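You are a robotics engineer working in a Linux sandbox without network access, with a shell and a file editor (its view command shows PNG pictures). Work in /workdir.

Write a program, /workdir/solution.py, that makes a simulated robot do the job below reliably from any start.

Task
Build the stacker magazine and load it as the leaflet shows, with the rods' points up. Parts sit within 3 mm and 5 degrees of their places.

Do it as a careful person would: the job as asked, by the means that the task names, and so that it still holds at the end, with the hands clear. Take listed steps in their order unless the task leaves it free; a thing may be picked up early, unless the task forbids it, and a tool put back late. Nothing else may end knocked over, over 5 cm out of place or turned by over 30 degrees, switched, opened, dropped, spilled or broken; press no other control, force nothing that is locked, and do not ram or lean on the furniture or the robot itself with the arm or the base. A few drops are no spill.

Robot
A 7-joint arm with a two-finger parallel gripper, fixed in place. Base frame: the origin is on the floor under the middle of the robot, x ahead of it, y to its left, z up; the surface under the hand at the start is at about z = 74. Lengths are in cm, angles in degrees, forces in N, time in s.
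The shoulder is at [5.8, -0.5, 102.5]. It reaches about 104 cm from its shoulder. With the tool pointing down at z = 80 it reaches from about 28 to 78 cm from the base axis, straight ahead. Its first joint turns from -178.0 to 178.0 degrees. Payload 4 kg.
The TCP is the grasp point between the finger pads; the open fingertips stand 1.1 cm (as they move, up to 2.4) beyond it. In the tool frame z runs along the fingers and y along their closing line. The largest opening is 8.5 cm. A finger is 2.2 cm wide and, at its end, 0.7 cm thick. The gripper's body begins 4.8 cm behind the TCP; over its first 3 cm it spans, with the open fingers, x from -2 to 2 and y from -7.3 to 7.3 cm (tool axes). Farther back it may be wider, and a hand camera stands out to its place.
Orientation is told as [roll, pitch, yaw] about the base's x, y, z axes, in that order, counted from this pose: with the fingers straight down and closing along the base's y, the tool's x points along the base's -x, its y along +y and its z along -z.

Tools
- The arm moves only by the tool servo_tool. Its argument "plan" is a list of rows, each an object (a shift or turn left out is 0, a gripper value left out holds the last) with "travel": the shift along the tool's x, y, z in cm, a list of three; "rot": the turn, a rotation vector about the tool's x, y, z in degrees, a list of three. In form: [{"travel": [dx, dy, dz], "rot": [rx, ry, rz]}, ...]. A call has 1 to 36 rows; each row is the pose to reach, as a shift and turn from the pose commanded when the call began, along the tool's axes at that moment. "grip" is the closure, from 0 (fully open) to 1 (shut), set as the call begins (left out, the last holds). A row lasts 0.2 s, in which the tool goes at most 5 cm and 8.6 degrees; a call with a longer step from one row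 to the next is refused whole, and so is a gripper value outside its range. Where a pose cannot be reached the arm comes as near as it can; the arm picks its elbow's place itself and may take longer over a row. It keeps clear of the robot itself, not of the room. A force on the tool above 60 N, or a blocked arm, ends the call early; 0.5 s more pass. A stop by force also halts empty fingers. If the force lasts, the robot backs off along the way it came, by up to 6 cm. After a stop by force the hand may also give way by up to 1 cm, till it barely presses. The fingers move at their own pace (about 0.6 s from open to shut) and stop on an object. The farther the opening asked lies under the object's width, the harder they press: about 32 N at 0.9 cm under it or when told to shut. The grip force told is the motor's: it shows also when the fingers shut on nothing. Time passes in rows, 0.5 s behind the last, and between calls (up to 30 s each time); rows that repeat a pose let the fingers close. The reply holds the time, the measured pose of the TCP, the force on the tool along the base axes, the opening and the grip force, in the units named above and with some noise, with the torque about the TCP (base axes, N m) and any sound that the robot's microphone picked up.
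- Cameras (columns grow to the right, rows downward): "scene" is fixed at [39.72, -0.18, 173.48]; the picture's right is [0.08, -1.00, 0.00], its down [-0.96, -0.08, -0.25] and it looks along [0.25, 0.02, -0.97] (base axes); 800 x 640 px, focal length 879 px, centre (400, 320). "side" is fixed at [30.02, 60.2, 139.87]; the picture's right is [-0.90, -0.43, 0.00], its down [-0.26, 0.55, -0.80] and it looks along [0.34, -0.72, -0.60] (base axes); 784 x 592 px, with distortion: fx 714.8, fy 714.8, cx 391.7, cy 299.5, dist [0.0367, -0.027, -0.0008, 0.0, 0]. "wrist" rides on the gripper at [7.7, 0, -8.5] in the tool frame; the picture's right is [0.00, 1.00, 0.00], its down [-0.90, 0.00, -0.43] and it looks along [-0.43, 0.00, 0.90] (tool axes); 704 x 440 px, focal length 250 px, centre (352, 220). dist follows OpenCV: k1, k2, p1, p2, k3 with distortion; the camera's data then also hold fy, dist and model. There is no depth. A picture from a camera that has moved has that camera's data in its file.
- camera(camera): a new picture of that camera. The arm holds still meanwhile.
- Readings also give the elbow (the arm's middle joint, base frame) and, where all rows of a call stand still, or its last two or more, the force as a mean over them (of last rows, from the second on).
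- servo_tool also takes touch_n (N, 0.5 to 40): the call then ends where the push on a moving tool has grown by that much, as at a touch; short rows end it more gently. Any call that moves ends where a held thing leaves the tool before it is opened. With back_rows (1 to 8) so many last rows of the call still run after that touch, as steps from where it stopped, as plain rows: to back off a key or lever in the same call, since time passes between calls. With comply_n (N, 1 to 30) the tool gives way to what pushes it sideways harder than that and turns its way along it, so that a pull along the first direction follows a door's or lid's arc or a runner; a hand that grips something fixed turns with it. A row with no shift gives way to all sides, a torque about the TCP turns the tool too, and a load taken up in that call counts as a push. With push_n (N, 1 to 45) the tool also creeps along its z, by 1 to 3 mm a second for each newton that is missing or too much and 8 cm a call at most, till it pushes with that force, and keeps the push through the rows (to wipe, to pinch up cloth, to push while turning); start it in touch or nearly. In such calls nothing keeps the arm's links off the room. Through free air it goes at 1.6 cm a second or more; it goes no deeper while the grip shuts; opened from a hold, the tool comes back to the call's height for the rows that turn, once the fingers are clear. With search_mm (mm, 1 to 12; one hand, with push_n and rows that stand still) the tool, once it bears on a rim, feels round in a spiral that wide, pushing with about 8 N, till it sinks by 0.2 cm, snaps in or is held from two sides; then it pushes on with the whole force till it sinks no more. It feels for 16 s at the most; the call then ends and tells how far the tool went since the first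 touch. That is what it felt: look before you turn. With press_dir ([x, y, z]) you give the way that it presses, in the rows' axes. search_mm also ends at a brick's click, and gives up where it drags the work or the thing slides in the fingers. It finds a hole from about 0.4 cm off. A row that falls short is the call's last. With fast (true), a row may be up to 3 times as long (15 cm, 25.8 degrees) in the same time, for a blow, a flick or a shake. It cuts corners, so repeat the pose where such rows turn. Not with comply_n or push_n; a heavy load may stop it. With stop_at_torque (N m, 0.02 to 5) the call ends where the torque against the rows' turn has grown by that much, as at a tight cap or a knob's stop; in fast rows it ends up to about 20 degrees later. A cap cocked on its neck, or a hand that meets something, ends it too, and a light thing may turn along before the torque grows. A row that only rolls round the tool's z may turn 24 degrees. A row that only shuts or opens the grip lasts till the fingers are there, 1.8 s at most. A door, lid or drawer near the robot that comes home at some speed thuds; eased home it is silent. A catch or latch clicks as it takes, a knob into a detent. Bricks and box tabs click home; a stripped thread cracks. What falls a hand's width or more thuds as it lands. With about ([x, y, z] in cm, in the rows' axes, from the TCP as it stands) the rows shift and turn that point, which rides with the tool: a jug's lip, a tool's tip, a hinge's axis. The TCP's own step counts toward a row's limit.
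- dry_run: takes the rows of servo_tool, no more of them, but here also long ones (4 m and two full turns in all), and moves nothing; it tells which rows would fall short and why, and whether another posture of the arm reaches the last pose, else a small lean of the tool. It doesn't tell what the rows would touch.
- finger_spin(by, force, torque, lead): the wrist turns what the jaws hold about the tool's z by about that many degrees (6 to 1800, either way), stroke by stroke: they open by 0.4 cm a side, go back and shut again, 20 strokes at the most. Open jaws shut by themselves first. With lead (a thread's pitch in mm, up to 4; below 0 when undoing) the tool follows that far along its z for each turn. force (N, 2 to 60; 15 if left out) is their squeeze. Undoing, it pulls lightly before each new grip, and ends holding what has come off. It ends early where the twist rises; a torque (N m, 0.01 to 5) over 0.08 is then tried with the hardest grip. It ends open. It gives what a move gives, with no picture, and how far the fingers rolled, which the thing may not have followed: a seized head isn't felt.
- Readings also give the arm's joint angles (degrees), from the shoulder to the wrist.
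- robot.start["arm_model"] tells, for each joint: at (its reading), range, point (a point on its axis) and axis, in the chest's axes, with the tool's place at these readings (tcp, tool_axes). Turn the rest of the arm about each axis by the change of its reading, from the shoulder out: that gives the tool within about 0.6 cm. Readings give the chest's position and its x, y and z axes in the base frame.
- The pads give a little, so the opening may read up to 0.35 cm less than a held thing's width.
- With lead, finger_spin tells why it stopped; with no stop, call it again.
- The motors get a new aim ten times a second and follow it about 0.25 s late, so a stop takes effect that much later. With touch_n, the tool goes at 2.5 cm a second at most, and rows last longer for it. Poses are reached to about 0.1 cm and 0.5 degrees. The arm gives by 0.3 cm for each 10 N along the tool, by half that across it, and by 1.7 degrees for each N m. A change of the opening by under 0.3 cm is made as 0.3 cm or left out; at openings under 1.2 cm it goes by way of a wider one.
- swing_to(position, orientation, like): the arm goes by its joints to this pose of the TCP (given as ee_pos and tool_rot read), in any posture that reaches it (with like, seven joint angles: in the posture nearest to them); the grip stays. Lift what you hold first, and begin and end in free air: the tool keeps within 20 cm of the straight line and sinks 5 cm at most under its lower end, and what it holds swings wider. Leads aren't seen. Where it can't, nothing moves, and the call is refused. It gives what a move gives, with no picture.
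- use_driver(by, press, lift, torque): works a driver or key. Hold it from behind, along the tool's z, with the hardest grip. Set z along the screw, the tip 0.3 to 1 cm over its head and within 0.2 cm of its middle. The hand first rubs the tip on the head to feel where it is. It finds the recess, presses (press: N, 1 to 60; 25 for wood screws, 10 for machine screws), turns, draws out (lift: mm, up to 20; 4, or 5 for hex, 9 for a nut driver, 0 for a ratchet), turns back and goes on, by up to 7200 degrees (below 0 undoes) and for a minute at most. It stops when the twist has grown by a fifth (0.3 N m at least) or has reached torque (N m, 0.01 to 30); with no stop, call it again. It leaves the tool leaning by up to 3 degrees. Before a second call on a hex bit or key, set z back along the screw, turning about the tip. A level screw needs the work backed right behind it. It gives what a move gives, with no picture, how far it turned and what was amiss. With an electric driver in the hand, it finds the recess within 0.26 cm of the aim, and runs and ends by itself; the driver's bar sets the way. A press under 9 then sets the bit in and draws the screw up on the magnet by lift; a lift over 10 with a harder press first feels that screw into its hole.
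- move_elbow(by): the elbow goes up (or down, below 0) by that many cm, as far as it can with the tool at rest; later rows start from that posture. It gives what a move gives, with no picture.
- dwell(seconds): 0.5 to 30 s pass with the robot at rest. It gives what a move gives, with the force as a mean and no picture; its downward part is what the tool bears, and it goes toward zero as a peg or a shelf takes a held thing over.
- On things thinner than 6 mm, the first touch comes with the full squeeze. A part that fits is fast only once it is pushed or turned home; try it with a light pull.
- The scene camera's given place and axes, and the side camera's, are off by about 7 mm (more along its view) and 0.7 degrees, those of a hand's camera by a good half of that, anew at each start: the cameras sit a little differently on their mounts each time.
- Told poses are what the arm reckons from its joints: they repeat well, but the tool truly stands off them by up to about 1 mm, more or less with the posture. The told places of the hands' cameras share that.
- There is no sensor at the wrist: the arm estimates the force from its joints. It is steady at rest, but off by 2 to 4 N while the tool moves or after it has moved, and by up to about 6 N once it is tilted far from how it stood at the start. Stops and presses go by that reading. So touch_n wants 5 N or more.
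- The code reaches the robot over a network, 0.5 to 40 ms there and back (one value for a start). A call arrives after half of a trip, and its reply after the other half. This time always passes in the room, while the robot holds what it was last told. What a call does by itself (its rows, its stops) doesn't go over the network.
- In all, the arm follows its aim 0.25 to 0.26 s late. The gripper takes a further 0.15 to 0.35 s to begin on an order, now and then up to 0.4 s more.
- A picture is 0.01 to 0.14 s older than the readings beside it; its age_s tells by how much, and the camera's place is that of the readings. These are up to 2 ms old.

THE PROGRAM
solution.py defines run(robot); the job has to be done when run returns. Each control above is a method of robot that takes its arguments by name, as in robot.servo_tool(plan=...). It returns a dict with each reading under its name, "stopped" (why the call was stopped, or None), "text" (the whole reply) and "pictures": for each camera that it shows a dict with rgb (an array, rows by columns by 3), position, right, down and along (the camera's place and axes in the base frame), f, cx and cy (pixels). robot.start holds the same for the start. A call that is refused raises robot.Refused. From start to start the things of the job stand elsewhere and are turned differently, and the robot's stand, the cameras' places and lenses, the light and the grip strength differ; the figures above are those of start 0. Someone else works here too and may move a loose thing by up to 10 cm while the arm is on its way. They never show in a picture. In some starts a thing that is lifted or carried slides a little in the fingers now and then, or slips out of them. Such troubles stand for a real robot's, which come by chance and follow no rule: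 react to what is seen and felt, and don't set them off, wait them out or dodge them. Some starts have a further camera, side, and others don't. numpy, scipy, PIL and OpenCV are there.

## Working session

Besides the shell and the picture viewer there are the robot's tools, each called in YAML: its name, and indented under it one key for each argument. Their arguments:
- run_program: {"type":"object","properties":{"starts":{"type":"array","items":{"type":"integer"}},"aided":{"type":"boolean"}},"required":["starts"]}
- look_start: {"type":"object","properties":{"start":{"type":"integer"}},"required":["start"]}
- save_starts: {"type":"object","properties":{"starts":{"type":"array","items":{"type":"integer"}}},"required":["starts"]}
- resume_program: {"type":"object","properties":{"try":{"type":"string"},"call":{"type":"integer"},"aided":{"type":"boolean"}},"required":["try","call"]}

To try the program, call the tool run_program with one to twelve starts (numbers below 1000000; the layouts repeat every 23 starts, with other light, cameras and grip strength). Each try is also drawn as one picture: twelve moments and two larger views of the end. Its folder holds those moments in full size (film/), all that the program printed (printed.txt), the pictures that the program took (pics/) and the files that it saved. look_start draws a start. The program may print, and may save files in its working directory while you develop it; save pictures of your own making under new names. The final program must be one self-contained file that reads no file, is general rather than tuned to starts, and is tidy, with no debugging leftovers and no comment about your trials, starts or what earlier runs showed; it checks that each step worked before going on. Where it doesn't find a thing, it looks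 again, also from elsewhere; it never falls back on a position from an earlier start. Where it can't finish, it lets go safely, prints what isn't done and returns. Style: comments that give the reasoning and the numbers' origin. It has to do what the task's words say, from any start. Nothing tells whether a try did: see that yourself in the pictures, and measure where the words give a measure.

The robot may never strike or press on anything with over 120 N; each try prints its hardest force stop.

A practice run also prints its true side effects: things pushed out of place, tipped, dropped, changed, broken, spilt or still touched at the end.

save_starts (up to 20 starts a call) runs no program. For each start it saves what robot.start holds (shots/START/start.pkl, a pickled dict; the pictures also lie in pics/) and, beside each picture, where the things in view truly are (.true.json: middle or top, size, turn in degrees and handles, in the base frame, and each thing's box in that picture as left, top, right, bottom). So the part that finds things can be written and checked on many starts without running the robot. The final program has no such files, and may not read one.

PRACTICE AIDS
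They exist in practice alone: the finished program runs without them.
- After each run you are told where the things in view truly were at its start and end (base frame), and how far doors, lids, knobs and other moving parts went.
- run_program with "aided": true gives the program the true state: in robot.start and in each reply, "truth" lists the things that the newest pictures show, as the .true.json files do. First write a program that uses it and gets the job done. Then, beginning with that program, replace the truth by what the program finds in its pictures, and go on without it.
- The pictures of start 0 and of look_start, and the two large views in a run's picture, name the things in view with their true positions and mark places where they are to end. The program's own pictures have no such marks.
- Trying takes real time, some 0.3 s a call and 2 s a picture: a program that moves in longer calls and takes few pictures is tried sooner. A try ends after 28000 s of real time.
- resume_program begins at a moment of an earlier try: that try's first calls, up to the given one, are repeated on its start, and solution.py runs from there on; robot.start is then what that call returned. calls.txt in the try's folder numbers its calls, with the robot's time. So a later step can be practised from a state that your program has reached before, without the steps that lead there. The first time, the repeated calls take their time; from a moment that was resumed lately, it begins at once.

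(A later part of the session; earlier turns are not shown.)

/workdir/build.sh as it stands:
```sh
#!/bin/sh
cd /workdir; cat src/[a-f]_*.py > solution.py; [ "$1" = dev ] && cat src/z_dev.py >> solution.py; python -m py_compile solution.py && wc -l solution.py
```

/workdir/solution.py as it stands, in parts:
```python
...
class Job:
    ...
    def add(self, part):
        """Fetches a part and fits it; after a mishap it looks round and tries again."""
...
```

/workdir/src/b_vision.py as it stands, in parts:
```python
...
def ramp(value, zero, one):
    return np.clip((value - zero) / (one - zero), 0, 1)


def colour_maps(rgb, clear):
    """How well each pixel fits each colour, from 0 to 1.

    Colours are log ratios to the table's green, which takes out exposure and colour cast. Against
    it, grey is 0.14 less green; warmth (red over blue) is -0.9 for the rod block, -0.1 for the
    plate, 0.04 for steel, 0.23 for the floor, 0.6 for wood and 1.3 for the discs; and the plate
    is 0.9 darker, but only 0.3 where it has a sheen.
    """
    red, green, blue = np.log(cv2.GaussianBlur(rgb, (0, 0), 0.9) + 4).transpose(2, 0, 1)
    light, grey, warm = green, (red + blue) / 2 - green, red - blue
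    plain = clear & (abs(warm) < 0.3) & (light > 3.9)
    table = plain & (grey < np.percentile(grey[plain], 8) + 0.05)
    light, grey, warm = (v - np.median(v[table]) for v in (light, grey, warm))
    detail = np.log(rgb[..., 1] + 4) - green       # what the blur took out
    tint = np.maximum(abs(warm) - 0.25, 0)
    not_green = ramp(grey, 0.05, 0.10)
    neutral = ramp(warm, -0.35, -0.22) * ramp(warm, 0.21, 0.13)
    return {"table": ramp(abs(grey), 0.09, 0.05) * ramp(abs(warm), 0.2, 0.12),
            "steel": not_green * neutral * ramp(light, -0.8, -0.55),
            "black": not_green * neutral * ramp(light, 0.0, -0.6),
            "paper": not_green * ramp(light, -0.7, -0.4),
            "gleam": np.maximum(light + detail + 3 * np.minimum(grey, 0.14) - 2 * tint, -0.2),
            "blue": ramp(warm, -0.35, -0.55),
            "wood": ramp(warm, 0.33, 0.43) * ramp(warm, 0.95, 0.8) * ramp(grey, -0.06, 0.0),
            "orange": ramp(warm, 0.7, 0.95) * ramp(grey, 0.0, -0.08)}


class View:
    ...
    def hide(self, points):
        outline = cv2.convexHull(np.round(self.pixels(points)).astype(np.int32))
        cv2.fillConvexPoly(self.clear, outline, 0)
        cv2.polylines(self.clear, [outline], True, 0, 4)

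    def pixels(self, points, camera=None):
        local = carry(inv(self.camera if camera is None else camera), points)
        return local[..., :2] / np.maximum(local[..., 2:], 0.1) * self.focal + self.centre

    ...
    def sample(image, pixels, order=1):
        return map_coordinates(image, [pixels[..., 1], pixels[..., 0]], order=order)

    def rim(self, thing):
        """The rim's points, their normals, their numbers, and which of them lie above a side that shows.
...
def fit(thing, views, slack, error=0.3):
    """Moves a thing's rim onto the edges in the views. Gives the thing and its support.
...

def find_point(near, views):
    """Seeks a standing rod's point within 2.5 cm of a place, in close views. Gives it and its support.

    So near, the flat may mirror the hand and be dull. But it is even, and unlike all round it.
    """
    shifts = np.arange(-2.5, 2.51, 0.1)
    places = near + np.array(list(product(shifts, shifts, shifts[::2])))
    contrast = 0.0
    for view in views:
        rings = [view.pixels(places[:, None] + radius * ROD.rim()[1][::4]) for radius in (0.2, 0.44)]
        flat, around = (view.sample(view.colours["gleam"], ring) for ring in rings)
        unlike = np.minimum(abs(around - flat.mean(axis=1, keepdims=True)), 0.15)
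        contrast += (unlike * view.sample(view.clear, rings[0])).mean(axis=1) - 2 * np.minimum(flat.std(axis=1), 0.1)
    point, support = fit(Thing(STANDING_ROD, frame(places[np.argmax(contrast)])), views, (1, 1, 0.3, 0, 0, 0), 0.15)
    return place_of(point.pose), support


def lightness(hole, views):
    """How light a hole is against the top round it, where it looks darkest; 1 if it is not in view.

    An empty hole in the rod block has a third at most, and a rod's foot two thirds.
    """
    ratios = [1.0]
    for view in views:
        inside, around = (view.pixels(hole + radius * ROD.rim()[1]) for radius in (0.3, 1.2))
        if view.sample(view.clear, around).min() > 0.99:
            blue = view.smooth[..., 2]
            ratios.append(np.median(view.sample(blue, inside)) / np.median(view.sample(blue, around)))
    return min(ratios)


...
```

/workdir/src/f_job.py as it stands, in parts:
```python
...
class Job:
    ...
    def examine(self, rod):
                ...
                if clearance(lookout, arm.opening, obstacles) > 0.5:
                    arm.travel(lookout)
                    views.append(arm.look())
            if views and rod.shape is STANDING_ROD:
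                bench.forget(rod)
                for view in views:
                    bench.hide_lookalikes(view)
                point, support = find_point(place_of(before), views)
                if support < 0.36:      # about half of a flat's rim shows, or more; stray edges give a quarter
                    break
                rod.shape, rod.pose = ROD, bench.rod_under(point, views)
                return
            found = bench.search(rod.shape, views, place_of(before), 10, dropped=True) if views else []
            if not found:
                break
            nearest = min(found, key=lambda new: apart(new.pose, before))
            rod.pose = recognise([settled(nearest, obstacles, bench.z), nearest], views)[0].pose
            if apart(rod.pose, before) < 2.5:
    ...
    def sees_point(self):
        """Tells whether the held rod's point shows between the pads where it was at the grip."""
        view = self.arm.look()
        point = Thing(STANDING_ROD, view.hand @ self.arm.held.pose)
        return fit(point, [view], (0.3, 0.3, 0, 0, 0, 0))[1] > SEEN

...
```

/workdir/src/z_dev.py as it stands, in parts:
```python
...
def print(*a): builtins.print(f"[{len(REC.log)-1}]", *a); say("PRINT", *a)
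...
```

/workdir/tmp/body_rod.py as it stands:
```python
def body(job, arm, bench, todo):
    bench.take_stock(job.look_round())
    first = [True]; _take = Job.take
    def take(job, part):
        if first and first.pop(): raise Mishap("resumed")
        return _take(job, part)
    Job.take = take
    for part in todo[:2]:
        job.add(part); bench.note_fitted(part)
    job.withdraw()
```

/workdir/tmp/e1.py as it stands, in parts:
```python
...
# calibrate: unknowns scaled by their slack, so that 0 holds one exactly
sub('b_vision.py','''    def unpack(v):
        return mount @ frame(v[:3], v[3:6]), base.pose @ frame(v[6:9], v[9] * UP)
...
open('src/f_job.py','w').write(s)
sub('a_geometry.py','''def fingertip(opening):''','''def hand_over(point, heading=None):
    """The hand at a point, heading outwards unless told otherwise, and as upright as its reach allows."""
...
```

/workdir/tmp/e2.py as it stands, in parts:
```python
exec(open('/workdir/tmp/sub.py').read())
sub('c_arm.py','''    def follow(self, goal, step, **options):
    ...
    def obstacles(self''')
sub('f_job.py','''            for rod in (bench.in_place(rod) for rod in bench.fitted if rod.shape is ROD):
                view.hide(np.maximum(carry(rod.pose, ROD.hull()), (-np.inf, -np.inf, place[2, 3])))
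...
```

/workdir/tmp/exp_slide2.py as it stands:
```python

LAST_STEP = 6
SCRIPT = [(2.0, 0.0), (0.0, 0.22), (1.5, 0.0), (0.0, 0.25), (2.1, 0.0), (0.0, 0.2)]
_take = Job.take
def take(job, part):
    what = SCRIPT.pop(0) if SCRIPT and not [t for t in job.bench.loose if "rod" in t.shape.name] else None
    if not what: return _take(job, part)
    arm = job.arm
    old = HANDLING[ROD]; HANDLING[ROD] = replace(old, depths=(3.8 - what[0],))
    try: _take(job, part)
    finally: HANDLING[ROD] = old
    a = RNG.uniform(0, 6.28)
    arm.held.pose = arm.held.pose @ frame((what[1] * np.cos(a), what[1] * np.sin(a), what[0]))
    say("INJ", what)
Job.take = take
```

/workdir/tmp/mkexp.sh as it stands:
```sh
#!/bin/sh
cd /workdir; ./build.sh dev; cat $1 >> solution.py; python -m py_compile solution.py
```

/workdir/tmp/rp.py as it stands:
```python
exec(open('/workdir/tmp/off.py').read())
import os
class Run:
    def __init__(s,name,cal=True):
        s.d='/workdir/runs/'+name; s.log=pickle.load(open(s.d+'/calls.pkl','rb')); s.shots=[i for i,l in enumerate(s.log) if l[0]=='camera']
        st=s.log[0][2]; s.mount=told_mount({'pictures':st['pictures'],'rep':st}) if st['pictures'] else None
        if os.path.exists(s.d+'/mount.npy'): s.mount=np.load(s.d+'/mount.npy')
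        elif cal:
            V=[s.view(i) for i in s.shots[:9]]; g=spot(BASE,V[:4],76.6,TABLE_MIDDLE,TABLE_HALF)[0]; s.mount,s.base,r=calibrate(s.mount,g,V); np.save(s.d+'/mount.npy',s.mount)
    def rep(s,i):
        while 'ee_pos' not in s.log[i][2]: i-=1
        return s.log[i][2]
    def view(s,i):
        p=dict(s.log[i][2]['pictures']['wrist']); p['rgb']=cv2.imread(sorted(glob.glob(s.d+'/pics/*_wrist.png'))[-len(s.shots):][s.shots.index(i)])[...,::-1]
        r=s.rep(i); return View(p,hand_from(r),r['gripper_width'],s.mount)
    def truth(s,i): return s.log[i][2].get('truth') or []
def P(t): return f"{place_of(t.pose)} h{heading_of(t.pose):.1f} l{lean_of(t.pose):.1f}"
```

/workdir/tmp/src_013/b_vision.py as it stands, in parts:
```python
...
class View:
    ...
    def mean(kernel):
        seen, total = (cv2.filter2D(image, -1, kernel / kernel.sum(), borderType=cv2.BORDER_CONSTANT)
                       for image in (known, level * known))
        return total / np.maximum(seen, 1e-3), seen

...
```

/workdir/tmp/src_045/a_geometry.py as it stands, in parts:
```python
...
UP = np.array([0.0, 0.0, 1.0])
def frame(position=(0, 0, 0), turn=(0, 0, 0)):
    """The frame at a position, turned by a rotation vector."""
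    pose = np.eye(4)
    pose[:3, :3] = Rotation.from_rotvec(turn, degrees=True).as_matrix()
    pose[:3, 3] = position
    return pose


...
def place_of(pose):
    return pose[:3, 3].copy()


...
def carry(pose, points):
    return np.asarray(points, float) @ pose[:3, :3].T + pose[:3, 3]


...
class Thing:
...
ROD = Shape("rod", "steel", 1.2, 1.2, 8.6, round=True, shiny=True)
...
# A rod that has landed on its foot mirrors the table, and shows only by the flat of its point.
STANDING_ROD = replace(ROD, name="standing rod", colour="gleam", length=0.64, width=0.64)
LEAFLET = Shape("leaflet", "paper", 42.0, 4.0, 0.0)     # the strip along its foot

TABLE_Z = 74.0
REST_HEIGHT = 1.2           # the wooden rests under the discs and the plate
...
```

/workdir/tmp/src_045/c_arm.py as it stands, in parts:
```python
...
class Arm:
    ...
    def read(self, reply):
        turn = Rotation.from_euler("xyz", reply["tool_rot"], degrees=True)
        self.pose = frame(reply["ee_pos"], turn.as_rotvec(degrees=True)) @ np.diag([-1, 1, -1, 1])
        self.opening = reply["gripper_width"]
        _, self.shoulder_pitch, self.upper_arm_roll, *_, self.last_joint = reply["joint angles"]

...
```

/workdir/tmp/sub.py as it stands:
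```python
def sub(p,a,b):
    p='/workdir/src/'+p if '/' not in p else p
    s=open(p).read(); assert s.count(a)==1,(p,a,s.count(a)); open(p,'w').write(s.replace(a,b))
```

```bash
cd /workdir; python - <<'E'
exec(open('tmp/sub.py').read())
sub('a_geometry.py','''STANDING_ROD = replace(ROD, name="standing rod", colour="gleam", length=0.64, width=0.64)
''','''STANDING_ROD = replace(ROD, name="standing rod", colour="gleam", length=0.64, width=0.64)
# From close by, that flat may mirror the hand and be dull. But unlike its cone it is never green.
POINT = replace(STANDING_ROD, name="point", colour="ruddy")
''')
sub('b_vision.py','''            "blue": ramp(warm, -0.35, -0.55),
''','''            "ruddy": ramp(grey + warm / 2, 0.05, 0.3),
            "blue": ramp(warm, -0.35, -0.55),
''')
s=open('src/b_vision.py').read()
a=s.index('def find_point'); b=s.index('def lightness')
s=s[:a]+'''def find_point(near, views):
    """Seeks a standing rod's point within 2.5 cm of a place, in close views. Gives it and its support.

    The flat is even all over, lighter or darker than what is round it, and ruddier than its cone.
    The caps keep a single strong edge from outweighing a faint whole ring.
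    """
    shifts = np.arange(-2.5, 2.51, 0.1)
    places = near + np.array(list(product(shifts, shifts, shifts[::2])))
    score = 0.0
    for view in views:
        rings = [view.pixels(places[:, None] + radius * POINT.rim()[1][::4]) for radius in (0.2, 0.44)]
        (light, light_round), (red, red_round) = ([view.sample(view.colours[colour], ring) for ring in rings]
                                                  for colour in ("gleam", "ruddy"))
        contrast = (np.minimum(abs(light.mean(axis=1)[:, None] - light_round), 0.15)
                    + 0.75 * np.clip(red.mean(axis=1)[:, None] - red_round, -0.12, 0.24))
        score += ((contrast * view.sample(view.clear, rings[0])).mean(axis=1)
                  - 2 * np.minimum(light.std(axis=1), 0.1) - 0.75 * np.minimum(red.std(axis=1), 0.24))
    point, support = fit(Thing(POINT, frame(places[np.argmax(score)])), views, (1, 1, 0.3, 0, 0, 0), 0.15)
    return place_of(point.pose), support


'''+s[b:]
open('src/b_vision.py','w').write(s)
sub('f_job.py','''                if support < 0.36:      # about half of a flat's rim shows, or more; stray edges give a quarter
''','''                if support < 0.4:       # half of a flat's rim shows, or more; stray edges give a quarter
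''')
sub('f_job.py','point = Thing(STANDING_ROD, view.hand @ self.arm.held.pose)','point = Thing(POINT, view.hand @ self.arm.held.pose)')
E
cat > tmp/t_pt7.py <<'E'
exec(open('/workdir/tmp/rp.py').read())
D=pickle.load(open('/workdir/tmp/ds_pt2.pkl','rb'))
for name,sh,near,true,known in D:
    R=Run(name); V=[R.view(i) for i in sh]
    for v in V:
        for p in known: v.hide(carry(frame(p),ROD.rim()[0]))
    p,s=find_point(near,V)
    if true is None: print(name,sh[0],'none',round(s,2)); continue
    for v in V: v.hide(carry(frame(true),1.5*ROD.rim()[0]))
    print(name,sh[0],'ok' if norm(p-true)<0.35 else f'XX {true-near}',round(s,2),'neg',round(find_point(true+(0,-4.5,0),V)[1],2),flush=True)
E
cat > tmp/t_slide2.py <<'E'
exec(open('/workdir/tmp/rp.py').read())
D=pickle.load(open('/workdir/tmp/ds_slide.pkl','rb'))
fix={('045_start4007',115):2.0,('045_start4012',94):2.03}
Rs={}; A=[]
for name,i,p,gap,n in D:
    if name not in Rs: Rs={name:Run(name)}
    v=Rs[name].view(i); s=fix.get((name,i),gap if gap>0.5 else 0); pt=carry(v.hand,p)
    A.append([fit(Thing(sh,frame(pt-(s+d)*UP)),[v],(0.3,0.3,0,0,0,0),0.3)[1] for sh in (STANDING_ROD,POINT) for d in (0,-1.2,-1.8)])
A=np.array(A); print(np.percentile(A,[0,1,5,10,50,95,99,100],axis=0)); print((A>0.6).mean(0),(A>0.5).mean(0))
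E
python tmp/t_pt7.py > tmp/o1.txt & python tmp/t_slide2.py; wait; paste - - - < tmp/o1.txt | column -t -s$'\t'
```

```text
[[0.   0.   0.   0.   0.   0.  ]
 [0.   0.   0.   0.49 0.   0.  ]
 [0.   0.   0.   0.62 0.   0.  ]
 [0.44 0.   0.   0.71 0.   0.  ]
 [1.   0.   0.   1.   0.   0.  ]
 [1.   0.35 0.14 1.   0.35 0.22]
 [1.   0.53 0.44 1.   0.46 0.38]
 [1.   0.67 0.51 1.   0.65 0.49]]
[0.85 0.01 0.   0.95 0.   0.  ] [0.87 0.01 0.   0.98 0.01 0.  ]bash: column: command not found
```

```bash
cd /workdir; paste - - < tmp/o1.txt
```

```text
040_start2004 93 ok 0.75 neg 0.25	040_start2004 114 ok 0.84 neg 0.16
041_start2004 13 ok 0.86 neg 0.15	044_start2004 99 ok 0.79 neg 0.15
044_start2004 133 ok 0.94 neg 0.13	044_start2004 241 ok 0.96 neg 0.2
044_start2991 65 XX [3.35 1.82 0.9 ] 0.23 neg 0.1	044_start2991 103 ok 0.95 neg 0.19
044_start2991 174 ok 0.77 neg 0.08	044_start2991 215 ok 0.86 neg 0.16
044_start3002 331 ok 0.81 neg 0.18	044_start3011 84 ok 1.0 neg 0.24
044_start3011 126 ok 0.79 neg 0.15	046_start4012 241 none 0.05
046_start4012 279 none 0.05	046_start4012 317 none 0.04
046_start4012 431 none 0.05	046_start4012 507 none 0.04
047_start4012 32 none 0.03	047_start4012 76 none 0.04
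047_start4012 103 ok 0.62 neg 0.2	047_start4012 138 none 0.04
047_start4012 402 none 0.05	048_start4012 25 ok 0.79 neg 0.23
049_start2992 57 ok 0.69 neg 0.19	049_start2992 97 ok 0.83 neg 0.15
049_start2992 104 ok 0.82 neg 0.23	049_start2992 137 ok 0.73 neg 0.18
049_start2992 144 ok 0.82 neg 0.15	049_start2992 177 none 0.23
049_start2992 184 none 0.66	049_start2992 216 ok 0.8 neg 0.19
049_start2992 223 ok 0.89 neg 0.23	049_start4003 57 XX [ 3.07 -1.46 -0.36] 0.21 neg 0.11
049_start4003 64 none 0.15	049_start4003 99 ok 0.78 neg 0.14
049_start4003 181 none 0.14	049_start4003 245 XX [ 2.52  0.87 -0.2 ] 0.23 neg 0.12
049_start4003 462 none 0.19	049_start4009 57 ok 0.68 neg 0.15
049_start4009 64 ok 0.64 neg 0.14	049_start4009 197 ok 0.55 neg 0.17
049_start4009 212 none 0.03	049_start4009 239 none 0.03
049_start4012 54 ok 0.93 neg 0.19	049_start4012 61 ok 1.0 neg 0.17
049_start4012 114 ok 0.82 neg 0.2	049_start4012 121 ok 0.88 neg 0.19
049_start4012 174 none 0.15	049_start4012 209 ok 0.91 neg 0.17
049_start4012 216 ok 0.87 neg 0.17	049_start4012 288 ok 0.93 neg 0.09
049_start4012 295 ok 1.0 neg 0.14	049_start4012 340 none 0.21
```

```bash
cd /workdir; python - <<'E'
exec(open('tmp/sub.py').read())
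sub('b_vision.py','''    """Seeks a standing rod's point within 2.5 cm of a place, in close views. Gives it and its support.
''','''    """Seeks a standing rod's point near a place, in close views. Gives it and its support.
''')
sub('b_vision.py','''    shifts = np.arange(-2.5, 2.51, 0.1)
    places = near + np.array(list(product(shifts, shifts, shifts[::2])))
''','''    aside = np.arange(-3.3, 3.31, 0.1)      # in a hole's mouth a rod leans by up to 22 degrees
    places = near + np.array(list(product(aside, aside, np.arange(-2.5, 2.51, 0.2))))
''')
E
time python tmp/t_pt7.py > tmp/o1.txt; grep -c " ok " tmp/o1.txt; grep "XX" tmp/o1.txt; awk '$3=="ok"{print $4}' tmp/o1.txt | sort -n | head -2; awk '$3=="none"{print $4} $3=="ok"{print $6}' tmp/o1.txt | sort -n | tail -4
sed 's/todo\[:2\]/todo[:1]/' tmp/body_rod.py > tmp/body_rod1.py; python tmp/mkres.py 049_start4009 5 tmp/body_rod1.py
```

```text
34
044_start2991 65 XX [3.35 1.82 0.9 ] 0.14 neg 0.11
049_start4003 57 XX [ 3.07 -1.46 -0.36] 0.21 neg 0.09
0.55
0.61
0.24
0.25
0.27
0.66
1820 solution.py
real	1m22.410s
user	1m17.931s
sys	0m4.667s
```

resume_program:
  try: "049_start4009"
  call: 182
  aided: true

```text
start 4009: the program ran to its end; ended at 502 s after 56 calls; force stops 0; side effects: none; picture: runs/050_start4009/film.png
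truly, at the start (base frame, cm): guide rod middle [59.8, 36.7, 78.9], turned -89.0 degrees; guide rod middle [59.9, 32.1, 78.9], turned -89.0 degrees; guide rod middle [59.9, 27.5, 78.9], turned -89.0 degrees; guide rod middle [64.6, 36.7, 78.9], turned -89.0 degrees; guide rod middle [64.7, 32.1, 78.9], turned -89.0 degrees; guide rod middle [64.7, 27.5, 78.9], turned -89.0 degrees; lift plate middle [54.6, 12.3, 75.2], turned 53.0 degrees; sawn slug middle [53.2, -3.1, 75.0], turned -15.0 degrees; sawn slug middle [81.9, 13.4, 75.0], turned 83.0 degrees; spacer disc middle [76.5, -10.0, 75.6], turned -62.0 degrees; sawn slug middle [65.8, -11.5, 75.0], turned -83.0 degrees; sawn slug middle [60.5, -27.2, 75.0], turned 45.0 degrees; spacer disc middle [80.4, -17.4, 75.6], turned -62.0 degrees; plate rest middle [57.0, 9.9, 74.6], turned -91.0 degrees; magazine base middle [69.5, 10.0, 75.3], turned -90.0 degrees
truly, at the end (base frame, cm): guide rod middle [67.7, 15.2, 79.1], turned -105.0 degrees; guide rod middle [71.3, 10.0, 79.1], turned -90.0 degrees; guide rod middle [71.3, 15.2, 79.1], turned -120.0 degrees; guide rod middle [67.7, 4.8, 79.1], turned -118.0 degrees; guide rod middle [67.7, 10.0, 79.1], turned -150.0 degrees; guide rod middle [71.3, 4.8, 79.1], turned -104.0 degrees; lift plate middle [54.6, 12.3, 75.2], turned 53.0 degrees; sawn slug middle [53.2, -3.1, 75.0], turned -15.0 degrees; sawn slug middle [81.9, 13.4, 75.0], turned 83.0 degrees; spacer disc middle [76.5, -10.0, 75.6], turned -62.0 degrees; sawn slug middle [65.8, -11.5, 75.0], turned -83.0 degrees; sawn slug middle [60.5, -27.2, 75.0], turned 45.0 degrees; spacer disc middle [80.4, -17.4, 75.6], turned -62.0 degrees; magazine base middle [69.5, 10.0, 75.3], turned -90.0 degrees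; plate rest middle [57.0, 9.9, 74.6], turned -91.0 degrees; pad rest middle [78.5, -13.7, 74.6], turned -62.0 degrees
[8] resumed; looking again
```

```bash
cd /workdir; sh tmp/mkexp.sh tmp/exp_slide2.py
```

```text
1820 solution.py
```

run_program:
  starts: [4012,4009,3002,4013]
  aided: true

```text
start 4012: the program ran to its end; ended at 314 s after 181 calls; force stops 0; side effects: none; picture: runs/051_start4012/film.png
truly, at the start (base frame, cm): guide rod middle [65.6, 35.5, 78.9], turned -59.0 degrees; guide rod middle [68.0, 31.6, 78.9], turned -59.0 degrees; guide rod middle [70.4, 27.6, 78.9], turned -59.0 degrees; guide rod middle [69.7, 38.0, 78.9], turned -59.0 degrees; guide rod middle [72.1, 34.1, 78.9], turned -59.0 degrees; guide rod middle [74.5, 30.1, 78.9], turned -59.0 degrees; lift plate middle [54.4, 0.8, 75.6], turned -93.0 degrees; sawn slug middle [53.0, 21.3, 75.0], turned -42.0 degrees; sawn slug middle [77.6, 5.7, 75.0], turned -43.0 degrees; spacer disc middle [70.9, -10.5, 75.6], turned -69.0 degrees; sawn slug middle [44.0, 4.9, 75.0], turned -78.0 degrees; sawn slug middle [60.1, -14.9, 75.0], turned -179.0 degrees; spacer disc middle [73.9, -18.3, 75.6], turned -69.0 degrees; pad rest middle [72.4, -14.4, 74.6], turned -69.0 degrees; magazine base middle [64.5, 10.0, 75.3], turned -90.0 degrees
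truly, at the end (base frame, cm): guide rod middle [66.3, 15.2, 79.1], turned -83.0 degrees; guide rod middle [66.3, 10.0, 79.1], turned -15.0 degrees; guide rod middle [66.3, 4.8, 79.1], turned -45.0 degrees; guide rod middle [62.7, 15.2, 79.1], turned -65.0 degrees; guide rod middle [62.7, 10.0, 79.1], turned -44.0 degrees; guide rod middle [62.7, 4.8, 79.1], turned -75.0 degrees; lift plate middle [54.4, 0.8, 75.6], turned -93.0 degrees; sawn slug middle [53.0, 21.3, 75.0], turned -42.0 degrees; sawn slug middle [77.6, 5.7, 75.0], turned -43.0 degrees; spacer disc middle [70.9, -10.5, 75.6], turned -69.0 degrees; sawn slug middle [44.0, 4.9, 75.0], turned -78.0 degrees; sawn slug middle [60.1, -14.9, 75.0], turned -179.0 degrees; spacer disc middle [73.9, -18.3, 75.6], turned -69.0 degrees; magazine base middle [64.5, 10.0, 75.3], turned -90.0 degrees; pad rest middle [72.4, -14.4, 74.6], turned -69.0 degrees; leaflet middle [95.6, 15.9, 87.3], turned -97.0 degrees
[96] the rod slipped out of the fingers; looking again
[179] The magazine is built and loaded.

start 4009: the program ran to its end; ended at 328 s after 184 calls; force stops 0; side effects: none; picture: runs/051_start4009/film.png
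truly, at the start (base frame, cm): guide rod middle [59.8, 36.7, 78.9], turned -89.0 degrees; guide rod middle [59.9, 32.1, 78.9], turned -89.0 degrees; guide rod middle [59.9, 27.5, 78.9], turned -89.0 degrees; guide rod middle [64.6, 36.7, 78.9], turned -89.0 degrees; guide rod middle [64.7, 32.1, 78.9], turned -89.0 degrees; guide rod middle [64.7, 27.5, 78.9], turned -89.0 degrees; lift plate middle [54.6, 12.3, 75.2], turned 53.0 degrees; sawn slug middle [53.2, -3.1, 75.0], turned -15.0 degrees; sawn slug middle [81.9, 13.4, 75.0], turned 83.0 degrees; spacer disc middle [76.5, -10.0, 75.6], turned -62.0 degrees; sawn slug middle [65.8, -11.5, 75.0], turned -83.0 degrees; sawn slug middle [60.5, -27.2, 75.0], turned 45.0 degrees; spacer disc middle [80.4, -17.4, 75.6], turned -62.0 degrees; plate rest middle [57.0, 9.9, 74.6], turned -91.0 degrees; magazine base middle [69.5, 10.0, 75.3], turned -90.0 degrees
truly, at the end (base frame, cm): guide rod middle [67.7, 15.2, 79.1], turned -106.0 degrees; guide rod middle [71.3, 10.0, 79.1], turned -76.0 degrees; guide rod middle [71.3, 15.2, 79.1], turned -130.0 degrees; guide rod middle [67.7, 4.8, 79.1], turned -90.0 degrees; guide rod middle [67.7, 10.0, 79.1], turned -147.0 degrees; guide rod middle [71.3, 4.8, 79.1], turned -105.0 degrees; lift plate middle [54.6, 12.3, 75.2], turned 53.0 degrees; sawn slug middle [53.2, -3.1, 75.0], turned -15.0 degrees; sawn slug middle [81.9, 13.4, 75.0], turned 83.0 degrees; spacer disc middle [76.5, -10.0, 75.6], turned -62.0 degrees; sawn slug middle [65.8, -11.5, 75.0], turned -83.0 degrees; sawn slug middle [60.5, -27.2, 75.0], turned 45.0 degrees; spacer disc middle [80.4, -17.4, 75.6], turned -62.0 degrees; magazine base middle [69.5, 10.0, 75.3], turned -90.0 degrees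; plate rest middle [57.0, 9.9, 74.6], turned -91.0 degrees; pad rest middle [78.5, -13.7, 74.6], turned -62.0 degrees
[34] the rod slipped out of the fingers; looking again
[182] The magazine is built and loaded.

start 3002: the program ran to its end; ended at 343 s after 214 calls; force stops 0; side effects: none; picture: runs/051_start3002/film.png
truly, at the start (base frame, cm): guide rod middle [51.3, 33.8, 78.9], turned -118.0 degrees; guide rod middle [49.1, 29.7, 78.9], turned -118.0 degrees; guide rod middle [47.0, 25.6, 78.9], turned -118.0 degrees; guide rod middle [55.5, 31.5, 78.9], turned -118.0 degrees; guide rod middle [53.4, 27.5, 78.9], turned -118.0 degrees; guide rod middle [51.2, 23.4, 78.9], turned -118.0 degrees; lift plate middle [43.0, 3.3, 75.6], turned -102.0 degrees; sawn slug middle [72.3, 3.1, 75.0], turned 177.0 degrees; sawn slug middle [55.0, -26.6, 75.0], turned 75.0 degrees; spacer disc middle [63.4, -18.0, 75.6], turned -89.0 degrees; sawn slug middle [54.6, -12.6, 75.0], turned 120.0 degrees; sawn slug middle [71.4, -33.3, 75.0], turned -151.0 degrees; spacer disc middle [63.7, -26.4, 75.6], turned -89.0 degrees; rod block middle [51.3, 28.6, 75.5], turned -118.0 degrees; plate rest middle [43.0, 3.3, 74.6], turned -102.0 degrees
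truly, at the end (base frame, cm): guide rod middle [57.7, 5.0, 79.1], turned -149.0 degrees; guide rod middle [61.3, -0.2, 79.1], turned 166.0 degrees; guide rod middle [61.3, 10.2, 79.1], turned -134.0 degrees; guide rod middle [57.7, -0.2, 79.1], turned -148.0 degrees; guide rod middle [57.7, 10.2, 79.1], turned -134.0 degrees; guide rod middle [61.3, 5.0, 79.1], turned -104.0 degrees; lift plate middle [43.0, 3.3, 75.6], turned -102.0 degrees; sawn slug middle [72.3, 3.1, 75.0], turned 177.0 degrees; sawn slug middle [55.0, -26.6, 75.0], turned 75.0 degrees; spacer disc middle [63.4, -18.0, 75.6], turned -89.0 degrees; sawn slug middle [54.6, -12.6, 75.0], turned 120.0 degrees; sawn slug middle [71.4, -33.3, 75.0], turned -151.0 degrees; spacer disc middle [63.7, -26.4, 75.6], turned -89.0 degrees; magazine base middle [59.5, 5.0, 75.3], turned -90.0 degrees; pad rest middle [63.6, -22.2, 74.6], turned -89.0 degrees; rod block middle [51.3, 28.6, 75.5], turned -118.0 degrees
[212] The magazine is built and loaded.

start 4013: the program ran to its end; ended at 300 s after 178 calls; force stops 0; side effects: none; picture: runs/051_start4013/film.png
truly, at the start (base frame, cm): guide rod middle [45.6, 39.5, 78.9], turned -84.0 degrees; guide rod middle [46.0, 34.9, 78.9], turned -84.0 degrees; guide rod middle [46.5, 30.3, 78.9], turned -84.0 degrees; guide rod middle [50.4, 40.0, 78.9], turned -84.0 degrees; guide rod middle [50.8, 35.4, 78.9], turned -84.0 degrees; guide rod middle [51.3, 30.8, 78.9], turned -84.0 degrees; lift plate middle [39.2, 4.6, 75.4], turned -80.0 degrees; sawn slug middle [40.4, -10.2, 75.0], turned 98.0 degrees; sawn slug middle [70.4, 3.4, 75.0], turned 158.0 degrees; spacer disc middle [52.9, -7.2, 75.6], turned -120.0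 degrees; sawn slug middle [68.4, -10.1, 75.0], turned 123.0 degrees; sawn slug middle [55.1, -26.7, 75.0], turned 159.0 degrees; spacer disc middle [48.7, -14.5, 75.6], turned -120.0 degrees; rod block middle [48.4, 35.1, 75.5], turned -84.0 degrees; plate rest middle [42.5, 10.0, 74.6], turned -90.0 degrees; magazine base middle [54.5, 10.0, 75.3], turned -90.0 degrees
truly, at the end (base frame, cm): guide rod middle [52.7, 15.2, 79.1], turned -124.0 degrees; guide rod middle [56.3, 10.0, 79.1], turned -89.0 degrees; guide rod middle [56.3, 15.2, 79.1], turned -106.0 degrees; guide rod middle [52.7, 4.8, 79.1], turned -91.0 degrees; guide rod middle [52.7, 10.0, 79.1], turned -121.0 degrees; guide rod middle [56.3, 4.8, 79.1], turned -77.0 degrees; lift plate middle [39.2, 4.6, 75.4], turned -80.0 degrees; sawn slug middle [40.4, -10.2, 75.0], turned 98.0 degrees; sawn slug middle [70.4, 3.4, 75.0], turned 158.0 degrees; spacer disc middle [52.9, -7.2, 75.6], turned -120.0 degrees; sawn slug middle [68.4, -10.1, 75.0], turned 123.0 degrees; sawn slug middle [55.1, -26.7, 75.0], turned 159.0 degrees; spacer disc middle [48.7, -14.5, 75.6], turned -120.0 degrees; magazine base middle [54.5, 10.0, 75.3], turned -90.0 degrees; plate rest middle [42.5, 10.0, 74.6], turned -90.0 degrees; pad rest middle [50.8, -10.8, 74.6], turned -120.0 degrees
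[176] The magazine is built and loaded.
```

```bash
cd /workdir; rm -rf tmp/src_051; cp -r src tmp/src_051; ./build.sh; awk 'length>120{print FILENAME": "FNR}' solution.py; python -m pyflakes solution.py 2>&1 | head; python - <<'E'
import ast,re
s=open('/workdir/solution.py').read(); t=ast.parse(s)
names=set()
for n in ast.walk(t):
    if isinstance(n,(ast.FunctionDef,ast.ClassDef)): names.add(n.name)
    elif isinstance(n,(ast.Import,ast.ImportFrom)): names|={(a.asname or a.name) for a in n.names}
    elif isinstance(n,ast.Name) and isinstance(n.ctx,ast.Store): names.add(n.id)
    elif isinstance(n,ast.Attribute) and isinstance(n.ctx,ast.Store): names.add(n.attr)
    elif isinstance(n,ast.arg): names.add(n.arg)
print('used once:',[n for n in names if len(re.findall(r'\b'+n+r'\b',s))<2])
E
grep -n -i "open(\|pickle\|truth\|\.load\|trial\|debug\|todo\|earlier\|start [0-9]\|runs\b" solution.py; grep -n "print(" solution.py; sed -n '/def sink/,/def set_aside/p;/def recover/,/def clear_pocket/p' solution.py; grep -n "#" solution.py | sed 's/.*#/#/' | grep -v "^# --" | wc -l
```

```text
1726 solution.py
python3.13: No module named pyflakes
used once: ['run']
735:        """Runs one call through these poses. Tells whether it was stopped early."""
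750:        With the shoulder turned backwards or sideways, the first joint soon runs out of range.
579:def footprint(shape, heading, step, margin=0.0, shift=(0.0, 0.0)):
595:    inner = footprint(shape, heading, step)
596:    band = footprint(shape, heading, step, min(1.2, shape.width / 3)) - inner
605:        return mean_over(footprint(replace(shape, length=length, width=width), heading, step, shift=shift), image)
617:    ring = footprint(shape, heading, step, 0.35) - footprint(shape, heading, step, 0.25)
619:    return (mean_over(footprint(shape, heading, step), level) - around) / (1.5 * RIDGE)
1169:            fits = mean_over(footprint(shape, heading, 1.0, margin), bare) > 0.995
1232:                print(f"{mishap}; looking again")
1629:                print(f"{mishap}; looking again")
1722:        print("The magazine is built and loaded.")
1724:        print(f"Stopped: {why}. Not fitted: {', '.join(part.shape.name for part in to_do)}.")
    def sink(self, hand):
        """Lowers the held thing until it bears on something, and tells by how much the hand is short of a pose."""
        goal = raised(hand, -0.2)
        # A touch on a chamfer or on a rod's point passes; so go on as long as the thing sinks.
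        before, gap = np.inf, self.arm.lower(goal, step=0.25)
        while 0.55 < gap < before - 0.15:
            before, gap = gap, self.arm.lower(goal, step=0.2)
        return gap - 0.2

    def insert(self, hand):
        """Lowers the held thing to its seat, and tells whether it got there."""
        arm = self.arm
        gap = self.sink(hand)
        if arm.held.shape is not ROD:
            return gap < 0.35
        # A rod stops short if it misses its hole, but also if it is in and has slid down in the
        # fingers. Held by its end it would swivel, so it is lifted again only if it surely hasn't slid.
        if gap < 1.1 or not self.sees_point():
            return gap < HANDLING[ROD].depths[0]

        def probe(shift):
            goal = frame((*shift, 0)) @ hand
            arm.move(at_height(arm.aim, hand[2, 3] + gap + 0.4))
            arm.move(raised(goal, gap + 0.4))
            return self.sink(goal)

        return any(probe(shift) < gap - 1.1 for shift in PROBES)

    def sees_point(self):
        """Tells whether the held rod's point shows between the pads where it was at the grip."""
        view = self.arm.look()
        point = Thing(POINT, view.hand @ self.arm.held.pose)
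        return fit(point, [view], (0.3, 0.3, 0, 0, 0, 0))[1] > SEEN

    def set_aside(self):
    def recover(self, part):
        """Finds out where everything is. Tells whether the part has ended in its place after all."""
        bench = self.bench
        over_magazine = apart(self.arm.pose, bench.base.pose) < 12
        self.withdraw()
        bench.take_stock(self.look_round())
        if self.settle(part, shaken=True):
            return True
        if part.shape is ROD:
            self.look_into_hole(part)
        elif bench.is_lost(part.shape) or over_magazine and part.shape.round:
            # What stands on its edge between the rods isn't recognised, so the fingers feel for it.
            for x in POCKETS:
                self.clear_pocket(x, part.shape)
            bench.take_stock(self.look_round())
            if self.settle(part, shaken=True):
                return True
        for _ in SURVEYS[1:]:       # a lost part has to be found, as it may be in the way
            if bench.is_lost(part.shape):
                bench.take_stock(self.look_round())
        return False

    def look_into_hole(self, part):
        """Notes a rod that has stuck in its hole's mouth; from afar its point is lost against the base."""
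        bench = self.bench
        rod = Thing(STANDING_ROD, frame(place_of(bench.in_place(part).pose) + 1.2 * UP))
        with suppress(Mishap):      # mostly there is none
            self.examine(rod)
            others = [thing for thing in bench.loose if thing.shape is not STANDING_ROD]
            bench.loose = [Thing(STANDING_ROD, frame(place_of(rod.pose))), *others]

    def clear_pocket(self, x, shape):
97
```

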